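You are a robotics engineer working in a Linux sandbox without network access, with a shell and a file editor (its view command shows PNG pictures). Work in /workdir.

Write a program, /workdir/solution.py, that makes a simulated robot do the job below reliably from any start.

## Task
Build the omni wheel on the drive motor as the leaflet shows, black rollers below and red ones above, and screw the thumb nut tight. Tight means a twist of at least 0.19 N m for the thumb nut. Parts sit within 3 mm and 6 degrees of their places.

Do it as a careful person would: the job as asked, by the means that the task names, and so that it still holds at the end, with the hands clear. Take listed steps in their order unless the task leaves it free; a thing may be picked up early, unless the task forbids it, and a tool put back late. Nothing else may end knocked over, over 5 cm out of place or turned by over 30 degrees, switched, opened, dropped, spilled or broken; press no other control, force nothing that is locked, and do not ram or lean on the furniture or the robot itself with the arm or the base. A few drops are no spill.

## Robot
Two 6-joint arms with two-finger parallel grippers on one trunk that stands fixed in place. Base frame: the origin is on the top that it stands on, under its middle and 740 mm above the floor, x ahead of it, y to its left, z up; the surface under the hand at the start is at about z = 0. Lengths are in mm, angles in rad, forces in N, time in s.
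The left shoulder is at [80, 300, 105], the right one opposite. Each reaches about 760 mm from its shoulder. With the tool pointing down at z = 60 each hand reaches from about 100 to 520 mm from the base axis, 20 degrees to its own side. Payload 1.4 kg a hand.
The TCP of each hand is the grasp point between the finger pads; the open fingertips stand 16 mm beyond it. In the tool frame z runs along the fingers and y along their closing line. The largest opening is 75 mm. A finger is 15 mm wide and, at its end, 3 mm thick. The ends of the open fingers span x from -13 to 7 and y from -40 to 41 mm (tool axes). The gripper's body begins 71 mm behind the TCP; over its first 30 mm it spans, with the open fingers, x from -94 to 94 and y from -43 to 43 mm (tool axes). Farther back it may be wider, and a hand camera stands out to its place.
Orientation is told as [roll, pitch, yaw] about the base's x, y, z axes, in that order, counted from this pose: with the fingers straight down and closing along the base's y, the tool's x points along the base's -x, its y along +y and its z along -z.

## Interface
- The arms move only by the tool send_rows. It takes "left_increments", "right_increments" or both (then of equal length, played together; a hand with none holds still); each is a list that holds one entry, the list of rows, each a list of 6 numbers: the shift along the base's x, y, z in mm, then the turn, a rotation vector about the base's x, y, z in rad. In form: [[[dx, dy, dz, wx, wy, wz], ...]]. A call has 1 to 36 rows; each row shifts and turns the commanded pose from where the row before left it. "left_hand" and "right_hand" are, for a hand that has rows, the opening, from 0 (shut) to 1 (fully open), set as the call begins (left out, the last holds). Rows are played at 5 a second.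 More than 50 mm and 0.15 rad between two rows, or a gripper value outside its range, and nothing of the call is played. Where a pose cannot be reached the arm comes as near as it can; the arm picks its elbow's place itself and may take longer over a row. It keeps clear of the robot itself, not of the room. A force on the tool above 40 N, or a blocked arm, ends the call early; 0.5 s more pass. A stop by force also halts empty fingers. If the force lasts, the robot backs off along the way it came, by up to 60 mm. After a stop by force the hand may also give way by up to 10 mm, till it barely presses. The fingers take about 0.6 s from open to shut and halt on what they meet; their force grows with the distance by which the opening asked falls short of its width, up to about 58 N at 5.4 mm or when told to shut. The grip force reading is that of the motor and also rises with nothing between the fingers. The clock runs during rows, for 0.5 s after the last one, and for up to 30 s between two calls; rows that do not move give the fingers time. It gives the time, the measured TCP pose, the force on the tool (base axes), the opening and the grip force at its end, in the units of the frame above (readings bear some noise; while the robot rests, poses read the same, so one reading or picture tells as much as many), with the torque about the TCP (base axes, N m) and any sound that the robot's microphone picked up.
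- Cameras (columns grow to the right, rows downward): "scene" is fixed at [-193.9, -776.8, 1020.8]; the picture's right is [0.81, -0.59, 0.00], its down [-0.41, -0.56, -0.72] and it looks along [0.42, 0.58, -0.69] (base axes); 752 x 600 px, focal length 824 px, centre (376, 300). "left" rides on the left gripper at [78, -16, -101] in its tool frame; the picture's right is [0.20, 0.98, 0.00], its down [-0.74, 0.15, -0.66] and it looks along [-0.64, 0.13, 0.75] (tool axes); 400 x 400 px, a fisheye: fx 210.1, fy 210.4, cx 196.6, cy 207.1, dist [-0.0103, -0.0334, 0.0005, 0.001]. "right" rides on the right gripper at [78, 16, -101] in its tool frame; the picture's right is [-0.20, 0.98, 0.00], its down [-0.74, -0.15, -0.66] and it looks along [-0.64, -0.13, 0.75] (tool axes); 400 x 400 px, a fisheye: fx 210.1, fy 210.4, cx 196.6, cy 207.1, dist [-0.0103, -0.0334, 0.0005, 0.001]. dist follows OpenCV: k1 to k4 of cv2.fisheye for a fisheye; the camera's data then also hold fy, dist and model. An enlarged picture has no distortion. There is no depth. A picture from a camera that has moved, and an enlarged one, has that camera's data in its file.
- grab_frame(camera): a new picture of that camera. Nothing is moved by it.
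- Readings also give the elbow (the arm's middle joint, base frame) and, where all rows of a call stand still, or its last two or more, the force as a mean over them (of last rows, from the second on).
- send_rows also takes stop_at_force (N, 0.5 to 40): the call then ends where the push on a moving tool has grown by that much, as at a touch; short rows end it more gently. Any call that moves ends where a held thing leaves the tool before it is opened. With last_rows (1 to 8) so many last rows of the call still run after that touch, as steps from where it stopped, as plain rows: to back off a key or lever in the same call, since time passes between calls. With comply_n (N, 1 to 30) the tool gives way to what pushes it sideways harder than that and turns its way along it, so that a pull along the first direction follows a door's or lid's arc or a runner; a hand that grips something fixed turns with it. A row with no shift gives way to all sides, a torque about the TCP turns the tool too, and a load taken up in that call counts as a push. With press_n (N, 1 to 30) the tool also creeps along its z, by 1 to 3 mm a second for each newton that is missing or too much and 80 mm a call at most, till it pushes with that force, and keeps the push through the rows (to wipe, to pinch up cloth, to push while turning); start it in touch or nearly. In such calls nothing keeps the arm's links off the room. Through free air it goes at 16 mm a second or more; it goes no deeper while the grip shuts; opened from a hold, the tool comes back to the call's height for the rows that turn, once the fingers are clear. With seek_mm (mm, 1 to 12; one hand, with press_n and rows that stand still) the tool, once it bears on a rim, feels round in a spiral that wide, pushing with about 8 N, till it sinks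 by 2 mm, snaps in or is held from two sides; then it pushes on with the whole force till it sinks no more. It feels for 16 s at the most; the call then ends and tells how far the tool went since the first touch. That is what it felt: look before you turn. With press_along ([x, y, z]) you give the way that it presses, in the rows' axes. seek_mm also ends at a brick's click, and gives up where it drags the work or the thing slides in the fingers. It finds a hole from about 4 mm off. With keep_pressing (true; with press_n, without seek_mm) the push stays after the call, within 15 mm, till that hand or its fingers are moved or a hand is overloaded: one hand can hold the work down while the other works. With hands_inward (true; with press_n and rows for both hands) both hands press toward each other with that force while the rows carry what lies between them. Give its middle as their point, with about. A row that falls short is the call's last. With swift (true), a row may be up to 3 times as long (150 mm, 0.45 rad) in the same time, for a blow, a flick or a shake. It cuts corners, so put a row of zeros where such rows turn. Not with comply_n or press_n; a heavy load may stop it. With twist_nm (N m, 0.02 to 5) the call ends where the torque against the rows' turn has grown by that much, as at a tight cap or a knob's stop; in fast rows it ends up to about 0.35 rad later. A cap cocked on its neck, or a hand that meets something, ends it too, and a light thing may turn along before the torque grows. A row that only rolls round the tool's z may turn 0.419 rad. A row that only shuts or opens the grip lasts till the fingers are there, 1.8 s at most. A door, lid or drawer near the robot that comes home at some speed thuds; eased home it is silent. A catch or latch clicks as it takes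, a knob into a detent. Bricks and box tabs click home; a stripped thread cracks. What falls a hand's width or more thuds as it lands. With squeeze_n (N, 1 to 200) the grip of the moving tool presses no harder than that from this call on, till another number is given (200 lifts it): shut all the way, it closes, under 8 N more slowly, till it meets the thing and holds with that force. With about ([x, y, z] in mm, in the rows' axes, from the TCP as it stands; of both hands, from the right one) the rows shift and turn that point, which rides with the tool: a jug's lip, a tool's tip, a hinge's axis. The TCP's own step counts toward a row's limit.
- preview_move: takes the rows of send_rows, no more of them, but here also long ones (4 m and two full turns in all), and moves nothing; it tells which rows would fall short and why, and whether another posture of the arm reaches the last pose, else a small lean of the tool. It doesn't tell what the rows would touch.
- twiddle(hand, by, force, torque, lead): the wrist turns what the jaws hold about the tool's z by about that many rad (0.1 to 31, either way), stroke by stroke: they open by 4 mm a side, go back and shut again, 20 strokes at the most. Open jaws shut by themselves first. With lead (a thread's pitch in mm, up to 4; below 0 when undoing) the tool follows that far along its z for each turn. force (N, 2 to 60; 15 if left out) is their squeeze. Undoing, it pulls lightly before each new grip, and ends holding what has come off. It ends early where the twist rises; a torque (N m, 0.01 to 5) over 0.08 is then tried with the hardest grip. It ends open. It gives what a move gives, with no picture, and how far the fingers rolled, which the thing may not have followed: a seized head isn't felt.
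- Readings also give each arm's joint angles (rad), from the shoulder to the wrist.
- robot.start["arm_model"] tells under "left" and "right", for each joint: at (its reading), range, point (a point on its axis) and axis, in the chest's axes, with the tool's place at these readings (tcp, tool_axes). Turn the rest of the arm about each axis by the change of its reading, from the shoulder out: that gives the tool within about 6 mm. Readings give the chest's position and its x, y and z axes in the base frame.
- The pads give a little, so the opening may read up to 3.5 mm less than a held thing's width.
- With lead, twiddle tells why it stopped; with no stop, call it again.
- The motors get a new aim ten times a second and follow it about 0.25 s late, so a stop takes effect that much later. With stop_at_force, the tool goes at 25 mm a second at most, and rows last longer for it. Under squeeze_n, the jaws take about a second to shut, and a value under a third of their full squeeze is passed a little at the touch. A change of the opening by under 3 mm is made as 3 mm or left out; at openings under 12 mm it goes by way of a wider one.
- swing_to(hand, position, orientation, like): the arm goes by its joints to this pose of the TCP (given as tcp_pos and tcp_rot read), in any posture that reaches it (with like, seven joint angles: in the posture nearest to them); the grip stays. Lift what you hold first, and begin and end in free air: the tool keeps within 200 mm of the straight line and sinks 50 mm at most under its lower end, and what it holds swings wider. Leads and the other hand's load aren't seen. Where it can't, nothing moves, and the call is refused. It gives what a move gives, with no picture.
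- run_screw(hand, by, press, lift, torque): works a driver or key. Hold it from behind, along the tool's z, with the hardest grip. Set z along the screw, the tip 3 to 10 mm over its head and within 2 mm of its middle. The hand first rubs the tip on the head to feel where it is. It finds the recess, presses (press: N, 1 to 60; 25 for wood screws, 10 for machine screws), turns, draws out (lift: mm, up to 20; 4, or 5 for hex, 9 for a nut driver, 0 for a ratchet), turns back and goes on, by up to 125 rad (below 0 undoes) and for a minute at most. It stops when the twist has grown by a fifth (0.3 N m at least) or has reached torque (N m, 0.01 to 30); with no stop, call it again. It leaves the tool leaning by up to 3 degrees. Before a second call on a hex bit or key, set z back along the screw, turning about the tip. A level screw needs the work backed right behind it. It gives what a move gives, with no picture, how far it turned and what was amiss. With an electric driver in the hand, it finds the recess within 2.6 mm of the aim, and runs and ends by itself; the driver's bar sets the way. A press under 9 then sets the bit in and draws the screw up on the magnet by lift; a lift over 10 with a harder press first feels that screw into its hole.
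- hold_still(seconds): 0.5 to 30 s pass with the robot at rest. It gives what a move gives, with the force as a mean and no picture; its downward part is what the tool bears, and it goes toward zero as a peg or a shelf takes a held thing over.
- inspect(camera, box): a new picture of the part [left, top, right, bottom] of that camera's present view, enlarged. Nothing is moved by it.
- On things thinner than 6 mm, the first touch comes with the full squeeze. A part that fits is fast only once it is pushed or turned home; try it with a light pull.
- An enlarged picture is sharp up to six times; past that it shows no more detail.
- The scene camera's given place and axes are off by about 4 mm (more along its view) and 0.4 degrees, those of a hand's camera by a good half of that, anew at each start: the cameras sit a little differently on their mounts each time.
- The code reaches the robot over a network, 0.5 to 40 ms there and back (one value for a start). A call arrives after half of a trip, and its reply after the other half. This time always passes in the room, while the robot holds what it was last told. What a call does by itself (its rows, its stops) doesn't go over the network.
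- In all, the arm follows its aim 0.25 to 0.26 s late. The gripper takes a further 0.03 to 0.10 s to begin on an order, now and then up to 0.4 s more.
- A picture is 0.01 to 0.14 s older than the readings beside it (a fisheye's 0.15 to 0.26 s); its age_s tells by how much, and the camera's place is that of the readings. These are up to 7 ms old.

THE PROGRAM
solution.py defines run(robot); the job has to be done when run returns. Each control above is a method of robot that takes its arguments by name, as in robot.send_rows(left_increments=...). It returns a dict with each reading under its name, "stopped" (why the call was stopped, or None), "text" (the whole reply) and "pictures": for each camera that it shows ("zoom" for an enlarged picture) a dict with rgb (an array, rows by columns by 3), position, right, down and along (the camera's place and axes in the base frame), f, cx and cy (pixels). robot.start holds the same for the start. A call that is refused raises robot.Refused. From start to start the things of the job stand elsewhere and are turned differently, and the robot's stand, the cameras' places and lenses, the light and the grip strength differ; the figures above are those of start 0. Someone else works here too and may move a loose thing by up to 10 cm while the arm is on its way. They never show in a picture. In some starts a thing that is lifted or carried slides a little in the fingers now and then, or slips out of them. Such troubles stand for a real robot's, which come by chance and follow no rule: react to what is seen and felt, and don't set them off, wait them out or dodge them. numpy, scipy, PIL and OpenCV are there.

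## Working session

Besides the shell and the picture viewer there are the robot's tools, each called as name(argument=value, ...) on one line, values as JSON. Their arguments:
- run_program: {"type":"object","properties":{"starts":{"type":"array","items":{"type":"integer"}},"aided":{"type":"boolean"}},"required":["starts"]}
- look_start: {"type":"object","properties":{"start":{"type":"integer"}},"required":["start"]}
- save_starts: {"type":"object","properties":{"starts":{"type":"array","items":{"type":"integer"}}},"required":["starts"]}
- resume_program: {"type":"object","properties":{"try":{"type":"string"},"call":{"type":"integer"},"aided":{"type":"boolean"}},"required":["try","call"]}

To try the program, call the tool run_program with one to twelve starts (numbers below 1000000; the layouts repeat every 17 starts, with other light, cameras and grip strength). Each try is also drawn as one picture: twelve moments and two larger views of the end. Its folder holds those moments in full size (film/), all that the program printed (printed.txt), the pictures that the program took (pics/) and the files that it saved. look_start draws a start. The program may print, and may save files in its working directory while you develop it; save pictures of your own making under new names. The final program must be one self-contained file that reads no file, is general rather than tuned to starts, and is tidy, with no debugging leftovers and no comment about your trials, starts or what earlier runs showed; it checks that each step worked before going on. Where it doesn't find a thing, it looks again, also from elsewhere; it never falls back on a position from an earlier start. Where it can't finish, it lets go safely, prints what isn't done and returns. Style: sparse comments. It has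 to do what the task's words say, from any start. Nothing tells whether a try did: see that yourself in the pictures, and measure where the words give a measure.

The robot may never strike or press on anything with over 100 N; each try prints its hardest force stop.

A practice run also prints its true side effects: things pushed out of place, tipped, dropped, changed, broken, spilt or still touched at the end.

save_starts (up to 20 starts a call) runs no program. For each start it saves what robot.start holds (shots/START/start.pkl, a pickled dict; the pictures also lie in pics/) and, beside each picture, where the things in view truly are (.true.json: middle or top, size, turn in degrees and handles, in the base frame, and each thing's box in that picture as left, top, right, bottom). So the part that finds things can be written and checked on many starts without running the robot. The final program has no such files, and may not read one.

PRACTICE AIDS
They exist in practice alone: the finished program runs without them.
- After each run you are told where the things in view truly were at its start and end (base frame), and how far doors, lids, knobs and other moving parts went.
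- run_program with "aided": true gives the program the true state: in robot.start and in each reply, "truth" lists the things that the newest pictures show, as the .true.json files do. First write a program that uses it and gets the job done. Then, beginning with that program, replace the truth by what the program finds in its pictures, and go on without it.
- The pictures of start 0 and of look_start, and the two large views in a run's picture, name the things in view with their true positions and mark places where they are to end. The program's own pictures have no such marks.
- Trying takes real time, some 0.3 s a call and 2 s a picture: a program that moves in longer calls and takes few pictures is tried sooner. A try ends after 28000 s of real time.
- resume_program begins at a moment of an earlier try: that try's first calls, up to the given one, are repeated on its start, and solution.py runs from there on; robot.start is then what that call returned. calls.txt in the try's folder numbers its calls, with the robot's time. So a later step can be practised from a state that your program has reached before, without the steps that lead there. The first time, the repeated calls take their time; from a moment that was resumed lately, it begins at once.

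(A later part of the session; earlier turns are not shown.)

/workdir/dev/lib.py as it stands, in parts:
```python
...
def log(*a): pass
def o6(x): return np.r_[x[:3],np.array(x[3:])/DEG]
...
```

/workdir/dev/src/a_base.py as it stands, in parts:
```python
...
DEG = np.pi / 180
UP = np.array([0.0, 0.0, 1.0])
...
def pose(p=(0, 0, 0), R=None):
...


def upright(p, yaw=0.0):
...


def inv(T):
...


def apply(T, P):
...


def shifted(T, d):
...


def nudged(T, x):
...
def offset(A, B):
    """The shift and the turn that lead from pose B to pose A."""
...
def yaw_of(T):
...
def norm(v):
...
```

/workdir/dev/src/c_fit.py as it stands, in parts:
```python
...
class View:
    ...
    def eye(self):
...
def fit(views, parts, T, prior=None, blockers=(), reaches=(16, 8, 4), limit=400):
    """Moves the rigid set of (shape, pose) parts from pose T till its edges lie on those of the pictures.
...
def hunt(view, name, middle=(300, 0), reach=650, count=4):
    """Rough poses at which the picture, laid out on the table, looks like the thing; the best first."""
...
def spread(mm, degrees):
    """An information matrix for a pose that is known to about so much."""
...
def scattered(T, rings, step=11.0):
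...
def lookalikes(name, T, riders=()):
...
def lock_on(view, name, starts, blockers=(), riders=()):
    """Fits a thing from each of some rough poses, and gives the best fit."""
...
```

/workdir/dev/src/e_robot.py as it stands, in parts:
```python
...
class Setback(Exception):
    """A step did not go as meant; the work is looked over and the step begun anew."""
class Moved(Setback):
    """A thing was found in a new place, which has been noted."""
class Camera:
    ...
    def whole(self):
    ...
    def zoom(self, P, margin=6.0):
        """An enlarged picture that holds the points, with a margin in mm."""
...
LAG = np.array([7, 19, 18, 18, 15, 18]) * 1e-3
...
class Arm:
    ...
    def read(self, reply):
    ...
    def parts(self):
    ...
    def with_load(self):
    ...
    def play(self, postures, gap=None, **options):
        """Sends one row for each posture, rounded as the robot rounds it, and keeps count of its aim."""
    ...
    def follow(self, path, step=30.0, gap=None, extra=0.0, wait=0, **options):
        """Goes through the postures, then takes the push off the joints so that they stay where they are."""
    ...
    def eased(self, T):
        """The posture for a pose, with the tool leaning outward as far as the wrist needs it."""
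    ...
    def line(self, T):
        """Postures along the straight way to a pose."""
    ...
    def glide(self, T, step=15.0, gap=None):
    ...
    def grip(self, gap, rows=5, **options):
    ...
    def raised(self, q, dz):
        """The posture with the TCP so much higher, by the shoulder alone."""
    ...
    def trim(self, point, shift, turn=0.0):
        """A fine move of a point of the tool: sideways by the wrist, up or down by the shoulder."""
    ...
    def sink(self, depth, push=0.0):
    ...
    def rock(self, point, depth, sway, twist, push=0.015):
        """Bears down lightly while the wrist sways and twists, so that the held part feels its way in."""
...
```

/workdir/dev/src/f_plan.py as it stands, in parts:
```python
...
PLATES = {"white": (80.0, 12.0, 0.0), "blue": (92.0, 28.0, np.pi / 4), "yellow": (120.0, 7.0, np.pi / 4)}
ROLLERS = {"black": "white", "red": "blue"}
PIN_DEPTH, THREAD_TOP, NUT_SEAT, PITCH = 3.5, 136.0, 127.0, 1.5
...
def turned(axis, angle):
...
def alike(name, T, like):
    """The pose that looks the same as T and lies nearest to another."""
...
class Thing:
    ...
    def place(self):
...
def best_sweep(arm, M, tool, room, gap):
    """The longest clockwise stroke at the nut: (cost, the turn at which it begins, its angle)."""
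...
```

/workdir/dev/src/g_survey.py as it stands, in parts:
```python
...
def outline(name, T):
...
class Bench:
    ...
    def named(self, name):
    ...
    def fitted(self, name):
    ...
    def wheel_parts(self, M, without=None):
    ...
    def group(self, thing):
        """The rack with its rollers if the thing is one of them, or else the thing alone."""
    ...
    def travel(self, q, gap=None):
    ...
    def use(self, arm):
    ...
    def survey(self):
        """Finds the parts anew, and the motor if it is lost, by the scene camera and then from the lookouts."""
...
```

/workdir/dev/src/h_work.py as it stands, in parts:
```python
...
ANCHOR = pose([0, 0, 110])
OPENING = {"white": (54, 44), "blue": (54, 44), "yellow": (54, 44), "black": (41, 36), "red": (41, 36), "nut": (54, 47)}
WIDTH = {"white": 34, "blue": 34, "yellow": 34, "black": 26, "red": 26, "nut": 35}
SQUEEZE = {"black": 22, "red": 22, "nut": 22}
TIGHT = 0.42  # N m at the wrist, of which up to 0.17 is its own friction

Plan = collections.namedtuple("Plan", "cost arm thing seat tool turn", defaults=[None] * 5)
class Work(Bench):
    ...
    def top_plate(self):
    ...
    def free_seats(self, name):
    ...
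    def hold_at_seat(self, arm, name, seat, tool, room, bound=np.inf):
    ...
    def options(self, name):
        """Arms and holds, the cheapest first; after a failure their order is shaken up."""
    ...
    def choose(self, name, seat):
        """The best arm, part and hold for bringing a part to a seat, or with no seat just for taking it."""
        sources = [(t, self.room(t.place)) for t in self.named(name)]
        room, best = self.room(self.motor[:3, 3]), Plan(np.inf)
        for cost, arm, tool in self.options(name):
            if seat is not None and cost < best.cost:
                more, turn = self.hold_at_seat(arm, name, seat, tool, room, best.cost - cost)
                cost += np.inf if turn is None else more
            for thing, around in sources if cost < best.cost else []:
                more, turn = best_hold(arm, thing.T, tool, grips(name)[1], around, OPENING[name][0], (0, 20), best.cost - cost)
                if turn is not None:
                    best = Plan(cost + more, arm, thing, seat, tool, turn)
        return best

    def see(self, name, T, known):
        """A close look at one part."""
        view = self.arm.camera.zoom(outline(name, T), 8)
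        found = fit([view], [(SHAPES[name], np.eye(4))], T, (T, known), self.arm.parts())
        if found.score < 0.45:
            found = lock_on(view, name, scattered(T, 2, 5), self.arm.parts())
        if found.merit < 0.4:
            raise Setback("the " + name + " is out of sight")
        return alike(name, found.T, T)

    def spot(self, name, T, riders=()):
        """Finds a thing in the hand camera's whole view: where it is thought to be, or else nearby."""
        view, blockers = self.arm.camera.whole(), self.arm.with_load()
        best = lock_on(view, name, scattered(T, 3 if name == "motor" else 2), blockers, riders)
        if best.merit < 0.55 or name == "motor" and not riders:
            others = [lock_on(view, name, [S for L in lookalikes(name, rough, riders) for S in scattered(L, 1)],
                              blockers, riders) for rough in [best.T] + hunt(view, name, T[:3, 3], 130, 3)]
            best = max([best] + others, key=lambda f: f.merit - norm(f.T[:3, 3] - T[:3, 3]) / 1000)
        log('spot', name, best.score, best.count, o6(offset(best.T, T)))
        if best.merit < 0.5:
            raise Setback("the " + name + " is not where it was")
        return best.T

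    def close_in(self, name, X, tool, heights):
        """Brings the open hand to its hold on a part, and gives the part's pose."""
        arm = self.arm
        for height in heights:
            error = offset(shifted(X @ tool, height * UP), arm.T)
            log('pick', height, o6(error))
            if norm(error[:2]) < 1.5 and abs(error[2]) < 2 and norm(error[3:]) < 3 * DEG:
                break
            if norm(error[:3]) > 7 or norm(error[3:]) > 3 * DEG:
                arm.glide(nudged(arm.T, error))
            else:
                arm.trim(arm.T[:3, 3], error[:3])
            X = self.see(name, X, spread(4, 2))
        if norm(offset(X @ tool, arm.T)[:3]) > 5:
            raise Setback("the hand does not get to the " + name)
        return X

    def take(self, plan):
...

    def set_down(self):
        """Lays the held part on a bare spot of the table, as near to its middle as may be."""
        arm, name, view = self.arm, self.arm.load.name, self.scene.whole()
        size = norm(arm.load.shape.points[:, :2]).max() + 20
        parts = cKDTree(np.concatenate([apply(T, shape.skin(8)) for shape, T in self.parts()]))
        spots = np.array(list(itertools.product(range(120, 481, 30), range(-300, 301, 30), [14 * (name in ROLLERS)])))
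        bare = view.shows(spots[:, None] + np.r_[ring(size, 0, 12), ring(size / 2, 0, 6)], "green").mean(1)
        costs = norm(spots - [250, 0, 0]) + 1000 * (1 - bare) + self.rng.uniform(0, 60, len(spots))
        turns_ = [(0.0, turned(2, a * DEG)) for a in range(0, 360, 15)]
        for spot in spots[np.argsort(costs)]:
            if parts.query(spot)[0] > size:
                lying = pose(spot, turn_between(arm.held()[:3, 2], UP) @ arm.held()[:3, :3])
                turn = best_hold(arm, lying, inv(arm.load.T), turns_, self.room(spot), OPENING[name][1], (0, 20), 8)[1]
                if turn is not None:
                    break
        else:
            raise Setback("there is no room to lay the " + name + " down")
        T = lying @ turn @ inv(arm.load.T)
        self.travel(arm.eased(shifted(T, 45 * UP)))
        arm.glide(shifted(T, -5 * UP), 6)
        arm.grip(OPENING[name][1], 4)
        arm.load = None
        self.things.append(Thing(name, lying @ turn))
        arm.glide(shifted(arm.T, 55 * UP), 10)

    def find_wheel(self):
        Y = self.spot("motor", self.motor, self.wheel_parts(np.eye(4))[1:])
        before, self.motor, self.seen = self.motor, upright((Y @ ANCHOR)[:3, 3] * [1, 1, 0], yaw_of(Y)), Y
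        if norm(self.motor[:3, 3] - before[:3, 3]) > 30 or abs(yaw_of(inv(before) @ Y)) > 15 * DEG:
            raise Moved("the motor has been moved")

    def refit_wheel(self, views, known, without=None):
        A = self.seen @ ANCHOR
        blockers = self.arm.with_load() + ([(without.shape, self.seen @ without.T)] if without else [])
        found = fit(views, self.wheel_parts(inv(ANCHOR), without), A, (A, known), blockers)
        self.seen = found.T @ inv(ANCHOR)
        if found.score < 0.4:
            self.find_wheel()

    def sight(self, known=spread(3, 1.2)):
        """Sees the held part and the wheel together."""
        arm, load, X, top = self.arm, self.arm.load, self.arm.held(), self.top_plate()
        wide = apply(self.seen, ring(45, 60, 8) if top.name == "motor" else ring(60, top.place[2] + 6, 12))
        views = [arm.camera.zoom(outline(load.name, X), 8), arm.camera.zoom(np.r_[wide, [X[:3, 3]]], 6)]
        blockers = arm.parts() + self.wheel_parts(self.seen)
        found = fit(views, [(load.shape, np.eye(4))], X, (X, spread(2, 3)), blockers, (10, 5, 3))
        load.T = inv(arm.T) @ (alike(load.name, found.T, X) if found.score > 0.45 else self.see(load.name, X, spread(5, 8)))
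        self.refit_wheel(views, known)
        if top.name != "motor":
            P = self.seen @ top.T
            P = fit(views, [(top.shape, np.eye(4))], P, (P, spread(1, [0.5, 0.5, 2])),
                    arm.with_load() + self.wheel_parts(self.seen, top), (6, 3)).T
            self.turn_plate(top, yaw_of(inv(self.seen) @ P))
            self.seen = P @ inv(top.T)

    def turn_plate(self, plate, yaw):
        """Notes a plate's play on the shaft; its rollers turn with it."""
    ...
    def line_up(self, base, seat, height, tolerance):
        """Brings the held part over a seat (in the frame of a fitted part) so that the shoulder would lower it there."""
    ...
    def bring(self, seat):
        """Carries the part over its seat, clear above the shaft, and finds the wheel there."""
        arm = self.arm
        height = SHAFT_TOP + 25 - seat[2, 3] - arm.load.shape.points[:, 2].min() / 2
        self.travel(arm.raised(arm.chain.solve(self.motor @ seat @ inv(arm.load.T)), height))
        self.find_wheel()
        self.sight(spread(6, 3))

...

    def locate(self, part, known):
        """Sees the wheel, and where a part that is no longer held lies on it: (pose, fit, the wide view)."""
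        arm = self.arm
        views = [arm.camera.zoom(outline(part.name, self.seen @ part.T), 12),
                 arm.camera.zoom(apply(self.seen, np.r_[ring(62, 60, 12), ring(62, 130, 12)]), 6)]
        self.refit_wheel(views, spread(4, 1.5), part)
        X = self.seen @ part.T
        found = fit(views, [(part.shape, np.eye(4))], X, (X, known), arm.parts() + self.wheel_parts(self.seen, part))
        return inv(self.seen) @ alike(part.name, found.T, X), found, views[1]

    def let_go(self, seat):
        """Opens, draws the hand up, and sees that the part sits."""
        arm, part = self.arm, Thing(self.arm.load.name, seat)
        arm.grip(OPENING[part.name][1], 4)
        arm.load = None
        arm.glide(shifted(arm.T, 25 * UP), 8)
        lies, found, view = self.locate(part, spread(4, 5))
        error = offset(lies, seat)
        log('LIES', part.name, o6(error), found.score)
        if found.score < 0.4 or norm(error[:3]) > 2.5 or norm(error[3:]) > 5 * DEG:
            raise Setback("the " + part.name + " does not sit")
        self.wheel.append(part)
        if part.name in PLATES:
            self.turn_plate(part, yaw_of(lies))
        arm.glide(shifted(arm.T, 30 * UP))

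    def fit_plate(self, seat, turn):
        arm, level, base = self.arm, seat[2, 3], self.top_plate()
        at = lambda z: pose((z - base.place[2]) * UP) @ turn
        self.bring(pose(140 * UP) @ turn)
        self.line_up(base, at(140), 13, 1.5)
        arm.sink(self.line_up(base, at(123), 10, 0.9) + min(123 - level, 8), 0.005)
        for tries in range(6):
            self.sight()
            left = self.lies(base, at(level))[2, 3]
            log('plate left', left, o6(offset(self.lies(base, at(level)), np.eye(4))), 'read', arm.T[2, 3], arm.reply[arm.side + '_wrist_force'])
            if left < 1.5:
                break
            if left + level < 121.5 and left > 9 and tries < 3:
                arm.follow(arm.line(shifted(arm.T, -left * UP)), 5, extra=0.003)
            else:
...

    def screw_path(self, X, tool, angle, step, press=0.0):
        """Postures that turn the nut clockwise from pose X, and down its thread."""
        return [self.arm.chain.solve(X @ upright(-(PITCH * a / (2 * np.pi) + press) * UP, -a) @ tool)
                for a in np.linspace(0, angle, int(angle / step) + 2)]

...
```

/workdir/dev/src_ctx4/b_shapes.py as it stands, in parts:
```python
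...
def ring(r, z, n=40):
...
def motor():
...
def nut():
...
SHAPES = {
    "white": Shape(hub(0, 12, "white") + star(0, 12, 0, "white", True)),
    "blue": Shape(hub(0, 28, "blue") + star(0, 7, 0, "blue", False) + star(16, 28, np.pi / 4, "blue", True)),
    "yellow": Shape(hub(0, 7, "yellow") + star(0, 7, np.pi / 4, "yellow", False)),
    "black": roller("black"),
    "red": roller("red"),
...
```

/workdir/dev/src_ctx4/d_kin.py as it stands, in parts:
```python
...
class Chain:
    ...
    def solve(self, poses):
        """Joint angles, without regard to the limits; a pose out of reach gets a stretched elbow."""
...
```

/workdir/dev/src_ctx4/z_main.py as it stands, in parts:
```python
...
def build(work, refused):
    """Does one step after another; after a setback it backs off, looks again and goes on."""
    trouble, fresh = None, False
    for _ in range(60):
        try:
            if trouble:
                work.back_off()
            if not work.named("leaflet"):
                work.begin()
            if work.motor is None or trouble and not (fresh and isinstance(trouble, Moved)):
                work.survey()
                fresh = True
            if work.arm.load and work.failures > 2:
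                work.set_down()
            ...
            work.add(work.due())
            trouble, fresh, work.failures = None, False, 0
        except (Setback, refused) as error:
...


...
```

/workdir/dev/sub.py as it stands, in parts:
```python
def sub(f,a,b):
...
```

```bash
cd /workdir/dev; cat src/g_survey.py; cat p3.py; cat lib.py; cat exp/dbg.py; cat build.py
```

```text
# ---------------------------------------------------------------- finding the things

STEPS = {"white": 1, "black": 4, "blue": 1, "red": 4, "yellow": 1, "nut": 1}
LOOKOUTS = [(side, heading) for headings in ((35, -5), (80, 120, -40)) for side in (0, 1) for heading in headings]
SURE = 0.58
DOUBTFUL = {"motor": 0.45, "rack": 0.45, "white": 0.35, "blue": 0.3, "yellow": 0.3}

Find = collections.namedtuple("Find", "merit T seen view")


def outline(name, T):
    return apply(T, SHAPES[name].skin(15))


def hidden(view, p, parts):
    return any(shape.blocks(apply(inv(T), view.eye), apply(inv(T), [p]))[0] for shape, T in parts)


class Bench:
    """What lies where on the table, and what is on the motor's shaft (in the motor's frame)."""

    def __init__(self, robot):
        self.scene = Camera(robot, "scene")
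        self.arms = [Arm(robot, side) for side in ("left", "right")]
        self.things = [Thing("mast", np.eye(4))]
        self.wheel = [Thing("motor", np.eye(4))]
        self.motor, self.motor_lost = None, True

    def named(self, name):
        return [t for t in self.things if t.name == name]

    def fitted(self, name):
        return [t for t in self.wheel if t.name == name]

    def due(self):
        return next((name for name, count in STEPS.items() if len(self.fitted(name)) < count), None)

    def lying(self, name):
        """How many of a kind should still lie on the table."""
        return STEPS.get(name, 1) - len(self.fitted(name)) - sum(bool(a.load) and a.load.name == name for a in self.arms)

    def wheel_parts(self, M, without=None):
        return [(t.shape, M @ t.T) for t in self.wheel if t is not without]

    def parts(self):
        return [t.part for t in self.things] + (self.wheel_parts(self.motor) if self.motor is not None else [])

    def group(self, thing):
        """The rack with its rollers if the thing is one of them, or else the thing alone."""
        for stand in self.named("rack"):
            places = apply(stand.T, np.c_[RACK_SEATS, np.full(8, 22)])
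            racked = [t for t in self.things if t.name in ROLLERS and norm(places - t.place).min() < 6]
            if thing in racked:
                return [stand, *racked]
        return [thing]

    def room(self, watched):
        """The room at some of the things, or at the wheel."""
        wheel, columns = self.wheel_parts(self.motor), [arm.column() for arm in self.arms]
        others = [t.part for t in self.things if t not in watched] + columns
        return Room(wheel, others) if watched is self.wheel else Room([t.part for t in watched], others + wheel)

    def travel(self, q, gap=None):
        arm, other = sorted(self.arms, key=lambda a: a is not self.arm)
        if np.abs(q - arm.q).max() > 0.03 or gap is not None:
            arm.reset_aim()
            arm.follow(route(arm, q, self.parts() + other.body()), 22 if arm.load else 32, gap)

    def park(self):
        self.travel(self.arm.aloft(-25, 320))

    def use(self, arm):
        if arm is not self.arm:
            self.park()
            self.arm = arm

    def begin(self):
        """Draws both hands up and in, and finds the leaflet, the one tall thing that is in their way."""
        for arm in self.arms:
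            if not arm.calibrate():
                arm.calibrate()
            arm.glide(shifted(arm.T, 80 * UP), 30, 75)
            arm.follow([arm.aloft(35, 260)])
        found = [find_leaflet(camera.whole()) for camera in (self.scene, *(arm.camera for arm in self.arms))]
        for heading in (0, 60):
            for arm in self.arms if max(f.merit for f in found) < 0.65 else []:
                arm.follow([arm.aloft(35, 320), arm.aloft(heading, 320)])
                found += [find_leaflet(arm.camera.whole()), find_leaflet(self.scene.whole())]
        log('leaflet', [(round(f.merit, 2), f.T[:2, 3].round(), round(yaw_of(f.T) / DEG)) for f in found])
        best = max(found, key=lambda f: f.merit + 0.1 * (f is found[0]))
        if best.merit < 0.5:
            raise Setback("the leaflet is not to be seen")
        self.things.append(Thing("leaflet", best.T))

    def search(self, camera, view, name, count, taken=()):
        """The best finds of a kind in a view, each checked in an enlarged picture."""
        riders = self.wheel_parts(np.eye(4))[1:] if name == "motor" else []
        leaflet = [t.part for t in self.named("leaflet")]
        screens = leaflet + [t.part for t in self.named("mast")]
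        screens += self.wheel_parts(self.motor) if self.motor is not None and name != "motor" else []
        screens += [p for arm in self.arms for p in (arm.with_load() if arm.camera is camera else arm.body())]
        roughs = [T for T in hunt(view, name, count=count + 12)
                  if all(norm(T[:2, 3] - p[:2]) > r for p, r in taken) and not hidden(view, T[:3, 3], leaflet)]
        roughs.sort(key=lambda T: hidden(view, T[:3, 3] + 10 * UP, screens) and name != "motor")
        finds = []
        for rough in roughs[:count + 2]:
            zoom = camera.zoom(np.r_[outline(name, rough), apply(rough, ring(65, 110, 8 * bool(riders)))], 22)
            starts = [shifted(S, k * (S[:3, 3] - view.eye)) for k in ((0,) if view.fixed else (0, -0.07, 0.07))
                      for L in lookalikes(name, rough, riders) for S in scattered(L, name in ("motor", "rack"), 14)]
            found = lock_on(zoom, name, starts, screens, riders)
            T = alike(name, found.T, rough) if name in ROLLERS else found.T
            place = [*T[:2, 3], (T if name in PLATES else rough)[2, 3]]
            place = place if view.fixed else grounded(view, T[:3, 3], rough[2, 3])
            T = pose(place, T[:3, :3]) if name in PLATES else upright(place, yaw_of(T))
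            merit = found.score * min(found.count / (100 if name in (*ROLLERS, "nut") else 280), 1)
            log('search', camera.name, name, 'rough', rough[:2, 3], 'merit', merit, found.count, 'at', found.T[:3, 3], '->', T[:3, 3], yaw_of(T) / DEG, tilt_of(found.T) / DEG)
            if merit > DOUBTFUL.get(name, SURE) and all(norm(T[:2, 3] - f.T[:2, 3]) > 25 or f.merit < merit for f in finds):
                finds = [f for f in finds if norm(T[:2, 3] - f.T[:2, 3]) > 25] + [Find(merit, T, found.T, zoom)]
            if sum(f.merit > SURE for f in finds) == count:
                break
        return sorted(finds, key=lambda f: -f.merit)[:count]

    def look_over(self, camera, doubts):
        """Notes the things that a camera shows better than they have been seen so far."""
        def note(name, finds):
            doubt = self.lying(name) - len(finds) + SURE - min([f.merit for f in finds], default=0)
            if doubt < doubts[name]:
                doubts[name] = doubt
                self.things = [t for t in self.things if t.name != name] + [Thing(name, f.T) for f in finds]

        view, rollers, taken = camera.whole(), {name: [] for name in ROLLERS}, []
        for rack_ in self.search(camera, view, "rack", 1) if max(doubts[n] for n in ROLLERS) > 0 else []:
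            for x, y in RACK_SEATS:
                X = rack_.seen @ pose([x, y, 22])
                merit, name = max((fit([rack_.view], [(SHAPES[n], np.eye(4))], X, (X, spread(2, 3)), (), (6, 3)).merit, n)
                                  for n in ROLLERS)
                log('seat', x, y, name, merit)
                if merit > 0.45:
                    rollers[name].append(Find(SURE + merit, rack_.T @ pose([x, y, 22]), X, view))
                    taken.append((X[:3, 3], 22))
            note("rack", [rack_] if taken else [])
        if doubts["motor"] > 0:
            for found in self.search(camera, view, "motor", 1, [(t.place, 110) for t in self.named("rack")]):
                if SURE - found.merit < doubts["motor"]:
                    doubts["motor"], self.motor = SURE - found.merit, found.T
        for name in STEPS:
            if doubts[name] > 0:
                finds = rollers.get(name, [])
                if len(finds) < self.lying(name):
                    finds += self.search(camera, view, name, self.lying(name) - len(finds), taken * (name in ROLLERS))
                note(name, finds)

    def survey(self):
        """Finds the parts anew, and the motor if it is lost, by the scene camera and then from the lookouts."""
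        for self.arm in sorted(self.arms, key=lambda a: a is not self.arm):
            self.park()
        self.things = self.named("mast") + self.named("leaflet")
        doubts = {name: 9.0 * bool(self.lying(name)) for name in STEPS} | {"motor": 9.0 * self.motor_lost, "rack": 9.0}
        self.look_over(self.scene, doubts)
        for k, (side, heading) in enumerate(LOOKOUTS):
            log('doubts', {n: round(float(d), 2) for n, d in doubts.items()})
            wanted = ["motor", *STEPS] if k < 4 else [self.due() or "nut"]
            if doubts["motor"] < 1 and max(doubts[name] for name in wanted) <= 0:
                break
            self.use(self.arms[side])
            try:
                self.travel(self.arm.aloft(heading, 260), None if self.arm.load else 75)
            except Setback:
                continue
            self.look_over(self.arm.camera, doubts)
        if self.motor is None:
            raise Setback("the motor is not to be seen")
        self.motor_lost = False
# offline planning check on all layouts (true poses)
from lib import *
import sys
class R: 
    Refused=KeyError
for s in map(int,sys.argv[1:]):
    r=R(); r.start=startof(s); w=Work(r); L=layout(s); t0=time.time()
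    for n,T in L:
        if n=='motor': w.motor=T
        elif n in SHAPES: w.things.append(Thing(n,T))
    if not w.named('rack'): w.things.append(Thing('rack',rackof(L)))
    for a in w.arms: a.q=a.aloft(-25,320); a.T=a.chain.forward(a.q)
    out=[]
    def go(q):
        other=[a for a in w.arms if a is not w.arm][0]
        try: route(w.arm,q,w.parts()+other.body())
        except Setback: out.append('NOROUTE')
        w.arm.q=q; w.arm.T=w.arm.chain.forward(q)
    while w.due():
        n=w.due(); p=max((w.choose(n,S) for S in w.free_seats(n)),key=lambda p:p.cost)
        if not p.arm: out.append(n+' NONE'); w.wheel.append(Thing(n,w.free_seats(n)[0])); continue
        if p.arm is not w.arm: go(w.arm.aloft(-25,320)); w.arm=p.arm
        a=w.arm; a.gap=OPENING[n][0]; G=p.thing.T@p.turn@p.tool; go(a.eased(shifted(G,55*UP)))
        w.things.remove(p.thing); a.load=Thing(n,inv(p.tool)); a.gap=WIDTH[n]; a.q=a.eased(shifted(G,40*UP))
        turn=w.hold_at_seat(a,n,p.seat,p.tool,w.room(w.motor[:3,3]))[1]; S=p.seat@turn if n in ROLLERS else pose(140*UP)@turn
        go(a.raised(a.chain.solve(w.motor@S@p.tool),168-S[2,3]+7*(n in ROLLERS))); a.load=None; w.wheel.append(Thing(n,p.seat))
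        out.append('%s%s%.0f/%.0f'%(n[:2],a.side[0].upper(),np.arcsin(p.tool[2,0]*-1 if 0 else -p.tool[2,0])/DEG,p.cost))
    print(s,*out,'%.0fs'%(time.time()-t0),flush=True)
import glob, pickle, json, os, time
_d=os.path.dirname(os.path.abspath(__file__))
for _f in sorted(glob.glob(_d+'/src/[a-y]_*.py')):
    exec(compile(open(_f).read(),_f,'exec'))
from mont import mont
from geo import loadpic
np.set_printoptions(precision=2,suppress=True,linewidth=160)
def overlay(view,items,blockers=(),up=1,col=(255,0,255),im=None):
    if im is None: im=cv2.resize(view.rgb,None,fx=up,fy=up,interpolation=cv2.INTER_CUBIC)
    p,t,o,ol,c=visible_edges(view,items,blockers,1500)
    for uv,l in zip(view.project(p),ol):
        q=(uv+.5)*up-.5
        cv2.circle(im,(int(q[0]*16),int(q[1]*16)),10,col if l else (0,255,255),-1,cv2.LINE_AA,4)
    return im
I4=np.eye(4)
def log(*a): pass
def o6(x): return np.r_[x[:3],np.array(x[3:])/DEG]
exec(open(_d+'/exp/common.py').read())
def rectv(view,o,ex,ey,hx,hy,ppm,gam=0.6,grid=10):
    a=(np.arange(int(2*hx*ppm))+.5)/ppm-hx; b=(np.arange(int(2*hy*ppm))+.5)/ppm-hy
    P=np.array(o,float)+a[None,:,None]*np.array(ex,float)+b[:,None,None]*np.array(ey,float)
    im=cv2.remap(view.rgb,view.project(P).astype(np.float32),None,cv2.INTER_CUBIC)
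    im=(255*(im/255.)**gam).astype(np.uint8)
    if grid:
        for u in np.arange(-200,201,grid):
            for w in np.arange(-200,201,grid):
                cv2.circle(im,(int((u+hx)*ppm),int((w+hy)*ppm)),2 if (u==0 or w==0) else 1,(255,0,0) if (u==0 or w==0) else (255,255,0),-1)
    return im
NAMES={'drive':'motor','white':'white','blue':'blue','yellow':'yellow','black':'black','red':'red','thumb':'nut','round':'block','wheel':'leaflet','roller':'rack'}
def tpose(t):
    n=NAMES[t['name'].split()[0]]; c=np.array(t['centre'],float)
    if n not in('black','red'): c[2]-=t['size'][2]/2
    if n in('motor','rack','leaflet','block'): c[2]=0
    return n,upright(c,t['yaw']*DEG)
def layout(s):
    T={}
    for c in ('scene','left','right'):
        for t in json.load(open(f'{_d}/../shots/{s}/pics/000_{c}.true.json'))['things']: T[(t['name'],tuple(t['centre']))]=t
    return [tpose(t) for t in T.values()]
def startof(s): return pickle.load(open(f'{_d}/../shots/{s}/start.pkl','rb'))
def mkview(rgb,T,f,c,tint,k=None,fixed=False):
    v=View.__new__(View); v.fixed=fixed; v.rgb=rgb; v.T=T; v.f=f; v.c=c; v.tint=tint; v.k=k; v.size=np.array(rgb.shape[1::-1]); v.smooth=cv2.GaussianBlur(rgb.astype(np.float32),(0,0),.7); return v
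def gam(v,g=.6):
    import copy; w=copy.copy(v); w.rgb=(255*(v.rgb/255.)**g).astype(np.uint8); return w
def rackof(L):
    rs=[T for n,T in L if n in('red','black')]
    return upright(np.mean([T[:3,3] for T in rs],0)*[1,1,0],yaw_of(rs[0])) if len(rs)==8 else None
def sv(s):
    d=glob.glob(f'{_d}/../runs/016_start{s}')[0]; out,tr=pickle.load(open(d+'/survey.pkl','rb'))
    return {k:mkview(*pickle.load(open(d+'/v%03d.pkl'%n,'rb'))) for k,n in out.items()},[tpose(t) for t in tr]
SV=[17,19,20,21,23,24,27,28,30,31,32,33]

import pickle, time
np.set_printoptions(precision=1,suppress=True,linewidth=170)
_LOG=open('log.txt','w'); _N=[0]; _V=[]
def log(*a):
    print(*[('%.2f'%x if isinstance(x,(float,np.floating)) else x) for x in a],file=_LOG,flush=True)
def o6(x): return np.r_[x[:3],np.array(x[3:])/DEG]
_view0=Camera.view
def _view(self,data):
    v=_view0(self,data); v.n=_N[0]; _N[0]+=1
    pickle.dump((v.rgb,v.T,v.f,v.c,v.tint,v.k,v.fixed),open('v%03d.pkl'%v.n,'wb')); return v
Camera.view=_view
_fit0=fit
def _nm(s): return next((n for n,x in SHAPES.items() if x is s),'FINGER' if s is FINGER else 'PALM' if s is PALM else 'LINK' if s is LINK else 'SHEET' if s is SHEET else 'FITTINGS')
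def fit(views,parts,T,prior=None,blockers=(),reaches=(16,8,4),limit=400):
    f=_fit0(views,parts,T,prior,blockers,reaches,limit)
    if limit>=400:
        ns=[getattr(v,'n',-1) for v in views]
        pickle.dump((ns,[(_nm(s),L) for s,L in parts],T,prior,[(_nm(s),L) for s,L in blockers],reaches,f.T,f.score),_FITS); _FITS.flush()
        log('  fit',ns,_nm(parts[0][0]),'s',f.score,'n',f.count,'d',o6(offset(f.T,T)))
    return f
_FITS=open('fits.pkl','wb')
NAMES={'drive':'motor','white':'white','blue':'blue','yellow':'yellow','black':'black','red':'red','thumb':'nut','round':'block','wheel':'leaflet','roller':'rack'}
def tpose(t):
    n=NAMES[t['name'].split()[0]]; c=np.array(t['centre'],float)
    if n not in('black','red'): c[2]-=t['size'][2]/2
    if n in('motor','rack','leaflet','block'): c[2]=0
    return n,upright(c,t['yaw']*DEG)
def tell(robot,side,*names):
    r=robot.grab_frame(camera=side)
    log('TRUTH',*[(t['name'].split()[0],t['centre'],t['yaw'],t['tilt']) for t in r['truth'] if NAMES[t['name'].split()[0]] in names])
_sb=Setback.__init__
def _sbi(self,*a): log('SETBACK',*a); _sb(self,*a)
Setback.__init__=_sbi
_lock0=lock_on
def lock_on(view,name,starts,blockers=(),riders=()):
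    f=_lock0(view,name,starts,blockers,riders)
    pickle.dump((getattr(view,'n',-1),name,starts,[(_nm(s),L) for s,L in blockers],[(_nm(s),L) for s,L in riders],f.T,f.score),_LOCK); _LOCK.flush(); return f
_LOCK=open('locks.pkl','wb')
_survey0=Bench.survey
def _survey(self):
    t=time.process_time(); _survey0(self)
    log('SURVEY','%.0fs'%(time.process_time()-t),'motor',self.motor[:2,3],yaw_of(self.motor)/DEG,*[(x.name,x.place.round(),round(yaw_of(x.T)/DEG)) for x in self.things[1:]])
    pickle.dump((self.motor,[(x.name,x.T) for x in self.things]),open('survey%d.pkl'%_N[0],'wb'))
Bench.survey=_survey
"""build.py            final program (debug lines stripped)
build.py dbg [extra]  with exp/dbg.py logging (and extra files at the end)"""
import glob,sys,os,re
d=os.path.dirname(os.path.abspath(__file__))
src=''.join(open(f).read() for f in sorted(glob.glob(d+'/src/[a-z]_*.py')))
if len(sys.argv)==1: src=re.sub(r'(?m)^ *log\(.*\n','',src)
else: src+=''.join(open(f).read() for f in [d+'/exp/dbg.py']+sys.argv[2:])
open(d+'/../solution.py','w').write(src.rstrip()+'\n')
```

```bash
cd /workdir/dev; cp -r src src_ctx5; cat sub.py; cat > /tmp/ed.py <<'EOF'
import sys; sys.path.insert(0,'/workdir/dev')
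from sub import sub
import re
sub('h','''TIGHT = 0.42  # N m at the wrist, of which up to 0.17 is its own friction
''','''TIGHT = 0.42  # N m at the wrist, of which up to 0.19 is the arm's own friction
ON_SHAFT = spread([0.3, 0.3, 3], 0.5)
''')
sub('h','''        sources = [(t, self.room(t.place)) for t in self.named(name)]
        room, best = self.room(self.motor[:3, 3]), Plan(np.inf)
''','''        sources = [(t, self.room(self.group(t))) for t in self.named(name)]
        room, best = self.room(self.wheel), Plan(np.inf)
''')
s=open('/workdir/dev/src/h_work.py').read()
def cut(a,b):
    i=s.index(a); j=s.index(b,i) if b else len(s); return s[i:j]
sub('h',cut('    def see(self','    def set_down'),'''    def see(self, name, T, known):
        """A close look at one part; one that is held may have swung round between the fingers."""
        arm = self.arm
        view = arm.camera.zoom(outline(name, T), 8)
        found = fit([view], [(SHAPES[name], np.eye(4))], T, (T, known), arm.parts())
        if found.score < 0.45:
            pads = shifted(arm.T, 12 * arm.T[:3, 2])
            swung = [shifted(pads @ turned(1, a * DEG) @ inv(pads) @ T, -drop * UP)
                     for a in (-40, -25, -12, 12, 25, 40) for drop in (0, 5) if arm.load]
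            found = lock_on(view, name, scattered(T, 2, 5) + swung, arm.parts())
        if found.merit < 0.4:
            raise Setback("the " + name + " is out of sight")
        return alike(name, found.T, T)

    def spot(self, name, T, riders=()):
        """Finds a thing in the hand camera's whole view: where it is thought to be, or else nearby."""
        view, blockers = self.arm.camera.whole(), self.arm.with_load()
        enough = 0.6 if name in (*ROLLERS, "nut") else 0.5
        best = lock_on(view, name, scattered(T, 3 if name in ("motor", "rack") else 2), blockers, riders)
        if best.merit < enough + 0.08 or name == "motor" and not riders:
            others = [lock_on(view, name, [S for L in lookalikes(name, rough, riders) for S in scattered(L, 1)],
                              blockers, riders) for rough in [best.T] + hunt(view, name, T[:3, 3], 130, 3)]
            best = max([best] + others, key=lambda f: f.merit - norm(f.T[:3, 3] - T[:3, 3]) / 1000)
        log('spot', name, best.score, best.count, o6(offset(best.T, T)))
        if best.merit < enough:
            raise Setback("the " + name + " is not where it was")
        return best.T

    def check_place(self, name, now, before):
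        """Calls for a new plan if a thing is far from where the present one has it."""
        if norm(now[:2, 3] - before[:2, 3]) > 25 + 10 * self.failures or abs(yaw_of(now @ inv(before))) > 15 * DEG:
            raise Moved("the " + name + " lies elsewhere")

    def grasp(self, name, X, tool, heights):
        """Brings the open hand down to its hold on a part, looking at each height, and shuts it."""
        arm = self.arm
        for height in heights:
            error = offset(shifted(X @ tool, height * UP), arm.T)
            log('pick', height, o6(error))
            if not height and norm(error[:2]) < 1.5 and abs(error[2]) < 2 and norm(error[3:]) < 3 * DEG:
                break
            if norm(error[:3]) > 7 or norm(error[3:]) > 3 * DEG:
                arm.glide(nudged(arm.T, error))
            else:
                arm.trim(arm.T[:3, 3], error[:3])
            X = self.see(name, X, spread(4, 2))
        if norm(offset(X @ tool, arm.T)[:3]) > 5:
            raise Setback("the hand does not get to the " + name)
        arm.grip(0, 7, squeeze_n=SQUEEZE.get(name, 200))
        log('gap', arm.gap, arm.reply[arm.side + '_grasp_force'])
        if abs(arm.gap - WIDTH[name]) > 5:
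            raise Setback("the " + name + " is not gripped")
        arm.load = Thing(name, inv(arm.T) @ X)

    def take(self, plan):
        arm, thing, name = self.arm, plan.thing, plan.thing.name
        self.travel(arm.eased(shifted(thing.T @ plan.turn @ plan.tool, 55 * UP)), OPENING[name][0])
        (base, *riders), before = self.group(thing), thing.T
        Y = self.spot(base.name, base.T, [(t.shape, inv(base.T) @ t.T) for t in riders])
        change = (Y if riders else alike(name, Y, before)) @ inv(base.T)
        X = change @ before
        for t in (base, *riders):
            t.T = upright(X[:3, 3] * [1, 1, 0], yaw_of(change)) @ pose(before[:3, 3] * [-1, -1, 0]) @ t.T
        self.check_place(name, X, before)
        self.grasp(name, self.see(name, X @ plan.turn, spread(8, 5)), plan.tool, (20, 0, 0, 0, 0))
        self.things.remove(thing)
        arm.glide(shifted(arm.T, 40 * UP))
        arm.load.T = inv(arm.T) @ self.see(name, arm.held(), spread(4, 5))
        log('held', o6(offset(inv(arm.load.T), plan.tool)), arm.gap)

''')
sub('h','''        turns_ = [(0.0, turned(2, a * DEG)) for a in range(0, 360, 15)]
        for spot in''','''        turns_, room = [(0.0, turned(2, a * DEG)) for a in range(0, 360, 15)], self.room([])
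        for spot in''')
sub('h','turns_, self.room(spot), OPENING','turns_, room, OPENING')
sub('h',cut('    def find_wheel','    def refit_wheel'),'''    def find_wheel(self):
        self.motor_lost, before = True, self.motor
        self.seen = self.spot("motor", before, self.wheel_parts(np.eye(4))[1:])
        self.motor_lost, self.motor = False, upright((self.seen @ ANCHOR)[:3, 3] * [1, 1, 0], yaw_of(self.seen))
        self.check_place("motor", self.motor, before)

''')
sub('h','''        load.T = inv(arm.T) @ (alike(load.name, found.T, X) if found.score > 0.45 else self.see(load.name, X, spread(5, 8)))
''','''        now = alike(load.name, found.T, X) if found.score > 0.45 else self.see(load.name, X, spread(5, 8))
        load.T = inv(arm.T) @ now
        if norm(offset(now, X)[3:]) > 12 * DEG:
            raise Moved("the " + load.name + " has turned in the fingers")
''')
sub('h','SHAFT_TOP + 25 - seat','SHAFT_TOP + 32 - seat')
sub('h',cut('    def locate(','    def screw_path'),'''    def locate(self, part, known):
        """Sees the wheel, and where a part that is not held lies on it: at its place, or caught above it."""
        arm = self.arm
        views = [arm.camera.zoom(outline(part.name, self.seen @ part.T), 12),
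                 arm.camera.zoom(apply(self.seen, np.r_[ring(62, 60, 12), ring(62, 130, 12)]), 6)]
        self.refit_wheel(views, spread(4, 1.5), part)
        X, blockers = self.seen @ part.T, arm.parts() + self.wheel_parts(self.seen, part)
        found = fit(views, [(part.shape, np.eye(4))], X, (X, known), blockers)
        if found.score < 0.45:
            starts = [X @ upright(z * UP, a * DEG) for z in range(0, 140 - int(part.place[2]), 6) for a in (0, 22, 45, -22)]
            found = max(found, lock_on(views[1], part.name, starts, blockers), key=lambda f: f.merit)
        lies = inv(self.seen) @ alike(part.name, found.T, X)
        log('LIES', part.name, o6(offset(lies, part.T)), found.score, 'z', lies[2, 3], 'yaw', yaw_of(self.seen) / DEG)
        if found.score < 0.4:
            raise Setback("the " + part.name + " is not to be seen on the wheel")
        return lies

    def let_go(self, seat):
        """Opens, draws the hand up, and tells whether the part sits; one that does not is gripped again."""
        arm, load, held = self.arm, self.arm.load, self.arm.held()
        part, leeway = Thing(load.name, seat), 2 if load.name == "nut" else 1
        arm.grip(OPENING[part.name][1], 4)
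        arm.load = None
        arm.glide(shifted(arm.T, 25 * UP), 8)
        for _ in range(2):
            lies = self.locate(part, spread(4, 5))
            error = offset(lies, seat)
            if norm(error[:3]) < 2.5 * leeway and norm(error[3:]) < 5 * DEG * leeway:
                self.wheel.append(part)
                if part.name in PLATES:
                    self.turn_plate(part, yaw_of(lies))
                arm.glide(shifted(arm.T, 30 * UP))
                return True
        self.grasp(part.name, alike(part.name, self.seen @ lies, held), inv(load.T), (12, 0, 0))
        return False

    def fit_plate(self, seat, turn):
        """Lowers the plate on the square of the shaft, and rocks it where it catches."""
        arm, level, base = self.arm, seat[2, 3], self.top_plate()
        at = lambda z: pose((z - base.place[2]) * UP) @ turn
        self.bring(pose(140 * UP) @ turn)
        self.line_up(base, at(140), 13, 1.5)
        arm.sink(self.line_up(base, at(123), 10, 0.9) + min(123 - level, 8), 0.005)
        for tries in range(10):
            self.sight()
            left = self.lies(base, at(level))[2, 3]
            log('plate left', left, o6(offset(self.lies(base, at(level)), np.eye(4))), 'read', arm.T[2, 3], arm.reply[arm.side + '_wrist_force'])
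            if (left < 1.5 or tries in (6, 9)) and self.let_go(upright(level * UP, yaw_of(base.T))):
                return
            if left + level < 121.5 and left > 9 and tries < 3:
                arm.follow(arm.line(shifted(arm.T, -left * UP)), 5, extra=0.003)
            else:
                arm.rock(arm.held()[:3, 3], np.clip(left, 2, 6), 1.5, 3 * DEG)
        raise Setback("the " + arm.load.name + " plate does not go home")

    def fit_roller(self, place, turn):
        """Lowers the roller into its notches; where a pin catches, it lifts and aims a little aside."""
        arm, base = self.arm, self.top_plate()
        seat, caught = inv(base.T) @ place @ turn, []
        self.bring(place @ turn)
        self.line_up(base, seat, 42, 6)
        for _ in range(7):
            aim = min(np.arange(-3, 3.1, 0.25), key=lambda x: abs(x) + 3 * sum(max(1.2 - abs(x - c), 0) for c in caught))
            arm.sink(self.line_up(base, seat @ pose([aim, 0, 0]), 19.5, 0.6), 0.003)
            self.sight()
            lies = turn @ self.lies(base, seat)
            log('roller left', aim, o6(offset(lies @ inv(turn), np.eye(4))), 'read', arm.T[2, 3], arm.reply[arm.side + '_wrist_force'])
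            if lies[2, 3] < 3 and self.let_go(base.T @ seat @ inv(turn)):
                return
            if lies[2, 3] > 9:
                caught.append((inv(turn) @ lies)[0, 3])
            arm.sink(lies[2, 3] - 20)
            self.sight()
        raise Setback("the " + arm.load.name + " roller does not go in")

''')
sub('h',cut('    def screw_path',None),'''    def screw_path(self, X, tool, start, end, lift=0.0, step=0.13, bend=np.zeros((1, 6))):
        """Postures that turn the nut clockwise from pose X and down its thread, from one angle to another."""
        poses = [nudged(X, np.polyval(bend, a)) @ upright(-PITCH * a / (2 * np.pi) * UP, -a) @ tool
                 for a in np.linspace(start, end, int(abs(end - start) / step) + 2)]
        return [self.arm.raised(q, lift) for q in self.arm.chain.solve(np.array(poses))]

    def fit_nut(self, seat, turn):
        """Sets the nut on the end of the shaft and starts it on the thread."""
        arm, base = self.arm, self.wheel[0]
        self.bring(pose(141 * UP) @ turn)
        arm.sink(self.line_up(base, pose(141 * UP) @ turn, 8, 0.6) + 3, 0.003)
        for _ in range(5):
            self.sight()
            left = self.lies(base, pose(THREAD_TOP * UP))[2, 3]
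            log('nut left', left)
            if left < 2:
                arm.follow(self.screw_path(arm.held(), inv(arm.load.T), 0, 45 * DEG, -1.5)[1:], 30)
                if self.let_go(pose(THREAD_TOP * UP)):
                    return
                break
            arm.rock(arm.held()[:3, 3], min(left, 4), 1.5, 0)
        raise Setback("the nut does not go on the shaft")

    def rehearse(self, nut, tool, angle):
        """Goes back through the stroke above the nut; gives how the readings' error changes along it."""
        stops, sights = np.linspace(angle, 0, 3), []
        self.travel(self.screw_path(self.motor @ nut.T, tool, angle, angle, 50)[0], OPENING["nut"][0])
        self.find_wheel()
        for start, end in zip([angle, *stops], stops):
            self.arm.follow(self.screw_path(self.seen @ nut.T, tool, start, end, 24)[1:], 40)
            if start > end:
                self.find_wheel()
            nut.T = pose(self.locate(nut, ON_SHAFT)[2, 3] * UP)
            sights.append(self.seen @ pose(THREAD_TOP * UP))
        log('bend', *[o6(offset(S, sights[-1])) for S in sights[:2]])
        return np.polyfit(stops, [offset(S, sights[-1]) for S in sights], 2)

    def snug(self, path, a, end, step):
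        """Turns the nut in short steps with the hardest grip, and opens: (the angle reached, whether it is tight)."""
        arm, twists, tight = self.arm, [0.0], False
        arm.grip(0, 6, squeeze_n=200)
        while a < end and not tight:
            a, before = a + (0.05 if twists[-1] > 0.3 else step), a
            p, q = path(before, a)
            arm.play([q + LAG * np.clip((q - p) / 0.001, -1, 1)] * 2)
            twists.append(arm.twist)
            log('twist', a, arm.twist, (arm.q - q) * 1e3)
            tight = twists[-1] > TIGHT or min(twists[-4:]) > 0.8 * TIGHT
        arm.grip(OPENING["nut"][1], 4)
        return a, tight

    def tighten(self):
        """Screws the nut down stroke by stroke, with a light grip till it is nearly home."""
        (nut,), room, heights = self.fitted("nut"), self.room(self.wheel), []
        sweeps = [(best_sweep(arm, self.motor, tool, room, OPENING["nut"][1]), cost, arm, tool)
                  for cost, arm, tool in self.options("nut")]
        (_, turn, angle), _, arm, tool = min(sweeps, key=lambda s: s[0][0] + s[1])
        if turn is None:
            raise Setback("no hand can turn the nut")
        log('SWEEP', arm.side, angle / DEG, np.arccos(-tool[2, 2]) / DEG)
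        self.use(arm)
        tool, per_turn = turn @ tool, round(2 * np.pi / angle)
        bend = self.rehearse(nut, tool, angle)
        arm.follow(self.screw_path(self.seen @ nut.T, tool, 0, 0, 4)[1:], 8)
        while not self.tight:
            heights.append(self.locate(nut, ON_SHAFT)[2, 3])
            nut.T = pose(np.median(heights[-3:]) * UP)
            idle = sum(z < heights[-1] + 1 for z in heights) / per_turn
            if idle > 4 or len(heights) > 12 * per_turn:
                raise Setback("the nut does not go home")
            path = functools.partial(self.screw_path, self.seen @ nut.T, tool, bend=bend)
            log('stroke', heights[-1], idle, o6(offset(self.seen @ nut.T @ tool, arm.T)))
            arm.trim(arm.T[:3, 3], offset(self.seen @ nut.T @ tool, arm.T)[:3])
            if nut.place[2] > NUT_SEAT + 2.8 and idle < 2:
                arm.follow(path(0, angle, -1.5 * (nut.place[2] > THREAD_TOP - 1))[1:], 45, 0, wait=4, squeeze_n=15)
                arm.grip(OPENING["nut"][1], 4)
                reached, felt = angle, False
            else:
                reached, felt = self.snug(path, 0, angle - 0.05, 0.1)
            if felt:  # a finger that has caught on something feels the same, so try again at another angle
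                other = reached - 0.7 if reached > 0.7 else min(reached + 0.5, angle - 0.35)
                arm.follow(path(reached, other, 4) + path(other, other)[1:], 45)
                reached, felt = self.snug(path, other, other + 0.35, 0.05)
            self.tight = felt and nut.place[2] < NUT_SEAT + 3.5
            if not self.tight:
                arm.follow(path(reached, 0, 4), 45)

    def has_lost_load(self):
        arm = self.arm
        arm.grip(None, 2)
        return bool(arm.load) and arm.gap < WIDTH[arm.load.name] - 12

    def add(self, name):
        """Takes a part of this kind, unless a hand holds one, and fits it."""
        places = self.free_seats(name)
        self.use(max(self.arms, key=lambda arm: (bool(arm.load), arm is self.arm)))
        if not self.arm.load:
            plan = max((self.choose(name, seat) for seat in places), key=lambda p: p.cost)
            plan = plan if plan.arm else self.choose(name, None)
            if not plan.arm:
                raise Setback("no " + name + " part is in sight and in reach")
            log('PLAN', name, plan.cost, plan.arm.side, 'pitch', np.arccos(-plan.tool[2, 2]) / DEG, plan.tool[:3, 3], plan.seat is not None and plan.seat[:3, 3])
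            self.use(plan.arm)
            self.take(plan)
            places.sort(key=lambda seat: seat is not plan.seat)
        arm, room = self.arm, self.room(self.wheel)
        for seat in places:
            turn = self.hold_at_seat(arm, name, seat, inv(arm.load.T), room)[1]
            if turn is not None:
                break
        else:
            self.set_down()
            raise Moved("the " + name + " needs another hold")
        try:
            (self.fit_plate if name in PLATES else self.fit_roller if name in ROLLERS else self.fit_nut)(seat, turn)
        except Setback:
            if self.has_lost_load() and norm((arm.held() - self.motor @ seat)[:2, 3]) < 25:
                self.find_wheel()
                self.let_go(pose(THREAD_TOP * UP) if name == "nut" else seat)
            raise

    def back_off(self):
        """Notes whether the part is still held, and lifts the hand clear."""
        arm = self.arm
        if self.has_lost_load():
            arm.load = None
        if not arm.load:
            arm.grip(arm.gap + 10, 3)
        arm.glide(shifted(arm.T, 45 * UP), 10)
''')
sub('z','''    trouble, fresh = None, False
''','''    trouble = None
''')
sub('z','''trouble and not (fresh and isinstance(trouble, Moved)):
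                work.survey()
                fresh = True
''','''trouble and not isinstance(trouble, Moved):
                work.survey()
''')
sub('z','trouble, fresh, work.failures = None, False, 0','trouble, work.failures = None, 0')
EOF
python3 /tmp/ed.py
sed -i 's/w.room(w.motor\[:3,3\])/w.room(w.wheel)/; s/168-S/175-S/' p3.py
(timeout 550 python3 p3.py 0 1 2 3 4 5 6 7 8 > /tmp/p3a.txt 2>&1 &  timeout 550 python3 p3.py 9 10 11 12 13 14 15 16 > /tmp/p3b.txt 2>&1; wait); cat /tmp/p3a.txt /tmp/p3b.txt
```

```text
def sub(f,a,b):
    f=f if '/' in f else __import__('glob').glob('/workdir/dev/src/'+f+'_*.py')[0]
    s=open(f).read(); assert s.count(a)==1,(f,s.count(a),a); open(f,'w').write(s.replace(a,b))
0 whL20/0 blR10/1 blR10/0 blR10/0 blR15/0 blL20/1 reR15/2 reR10/0 reR10/0 reR10/0 yeL20/1 nuL25/1 15s
1 whL15/1 blL5/1 blR10/1 blR10/0 blR10/0 blL15/1 reL25/1 reR15/1 reR10/0 reR10/0 yeL15/1 nuL20/0 15s
2 whL15/0 blL10/0 blL5/0 blL25/1 blR10/1 blL15/1 reL15/1 reL20/1 reL5/1 reL25/1 yeL15/0 nuL5/6 14s
3 whL25/0 blR10/1 blR10/0 blR15/0 blL40/4 blL30/1 reR10/1 reR10/0 reR5/1 reR25/1 yeR25/0 nuR15/0 18s
4 whL15/0 blR15/2 blR10/0 blR10/0 blR10/0 blL20/1 reR15/2 reR15/0 reR10/0 reR10/0 yeR15/0 nuR20/0 15s
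5 whR20/1 blR15/0 blR10/0 blR10/0 blR20/0 blL35/3 reR15/2 reR10/0 reR10/0 reR20/0 yeR35/2 nuR20/0 14s
6 whL15/0 blL10/1 blL25/1 blL30/2 blR20/1 blL15/1 reR15/1 reL25/2 reR25/2 reR25/1 yeL15/1 nuL30/1 14s
7 whL15/0 blL10/0 blL35/2 blR15/1 blR10/0 blL15/1 reL10/1 reL25/1 reR25/2 reR10/0 yeL15/1 nuL15/0 15s
8 whL25/1 blR10/1 blR10/0 blR10/0 blR10/0 blL30/2 reR15/1 reR10/0 reR10/0 reR10/0 yeL30/2 nuR15/1 13s
9 whL20/0 blL30/1 blR15/1 blR10/0 blR10/0 blL20/1 reL30/2 reR20/1 reR15/0 reR10/0 yeL15/1 nuL25/5 16s
10 whL35/2 blL35/4 blR25/2 blL15/1 blL15/0 blL50/11 reR45/4 reL25/2 reL25/1 reL5/0 yeR50/10 nuR45/5 15s
11 whL15/0 blL20/1 blL30/2 blR10/1 blR20/0 blL20/1 reL30/1 reR15/1 reR15/0 reR25/1 yeL15/1 nuL25/1 15s
12 whL15/0 blL45/4 blR10/1 blR10/0 blR10/0 blL20/1 reR15/2 reR15/0 reR10/0 reR10/0 yeL20/1 nuL25/1 17s
13 whL20/1 blR10/1 blR10/0 blR10/0 blR20/1 blL20/1 reR10/1 reR10/0 reR10/0 reR15/0 yeL15/1 nuL30/1 11s
14 whL20/0 blR10/1 blR10/0 blR10/0 blR20/0 blL25/2 reR15/1 reR10/0 reR10/0 reR10/0 yeL20/1 nuL30/2 14s
15 whL30/1 blL20/11 blR25/2 blR20/0 blR10/0 blL35/4 reL45/8 reR40/4 reR15/0 reR15/0 yeL35/3 nuL40/3 18s
16 whL15/0 blL15/1 blL35/2 blR15/1 blR10/0 blL20/1 reL35/2 reR30/2 reR15/0 reR10/0 yeL15/1 nuR30/2 17s
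```

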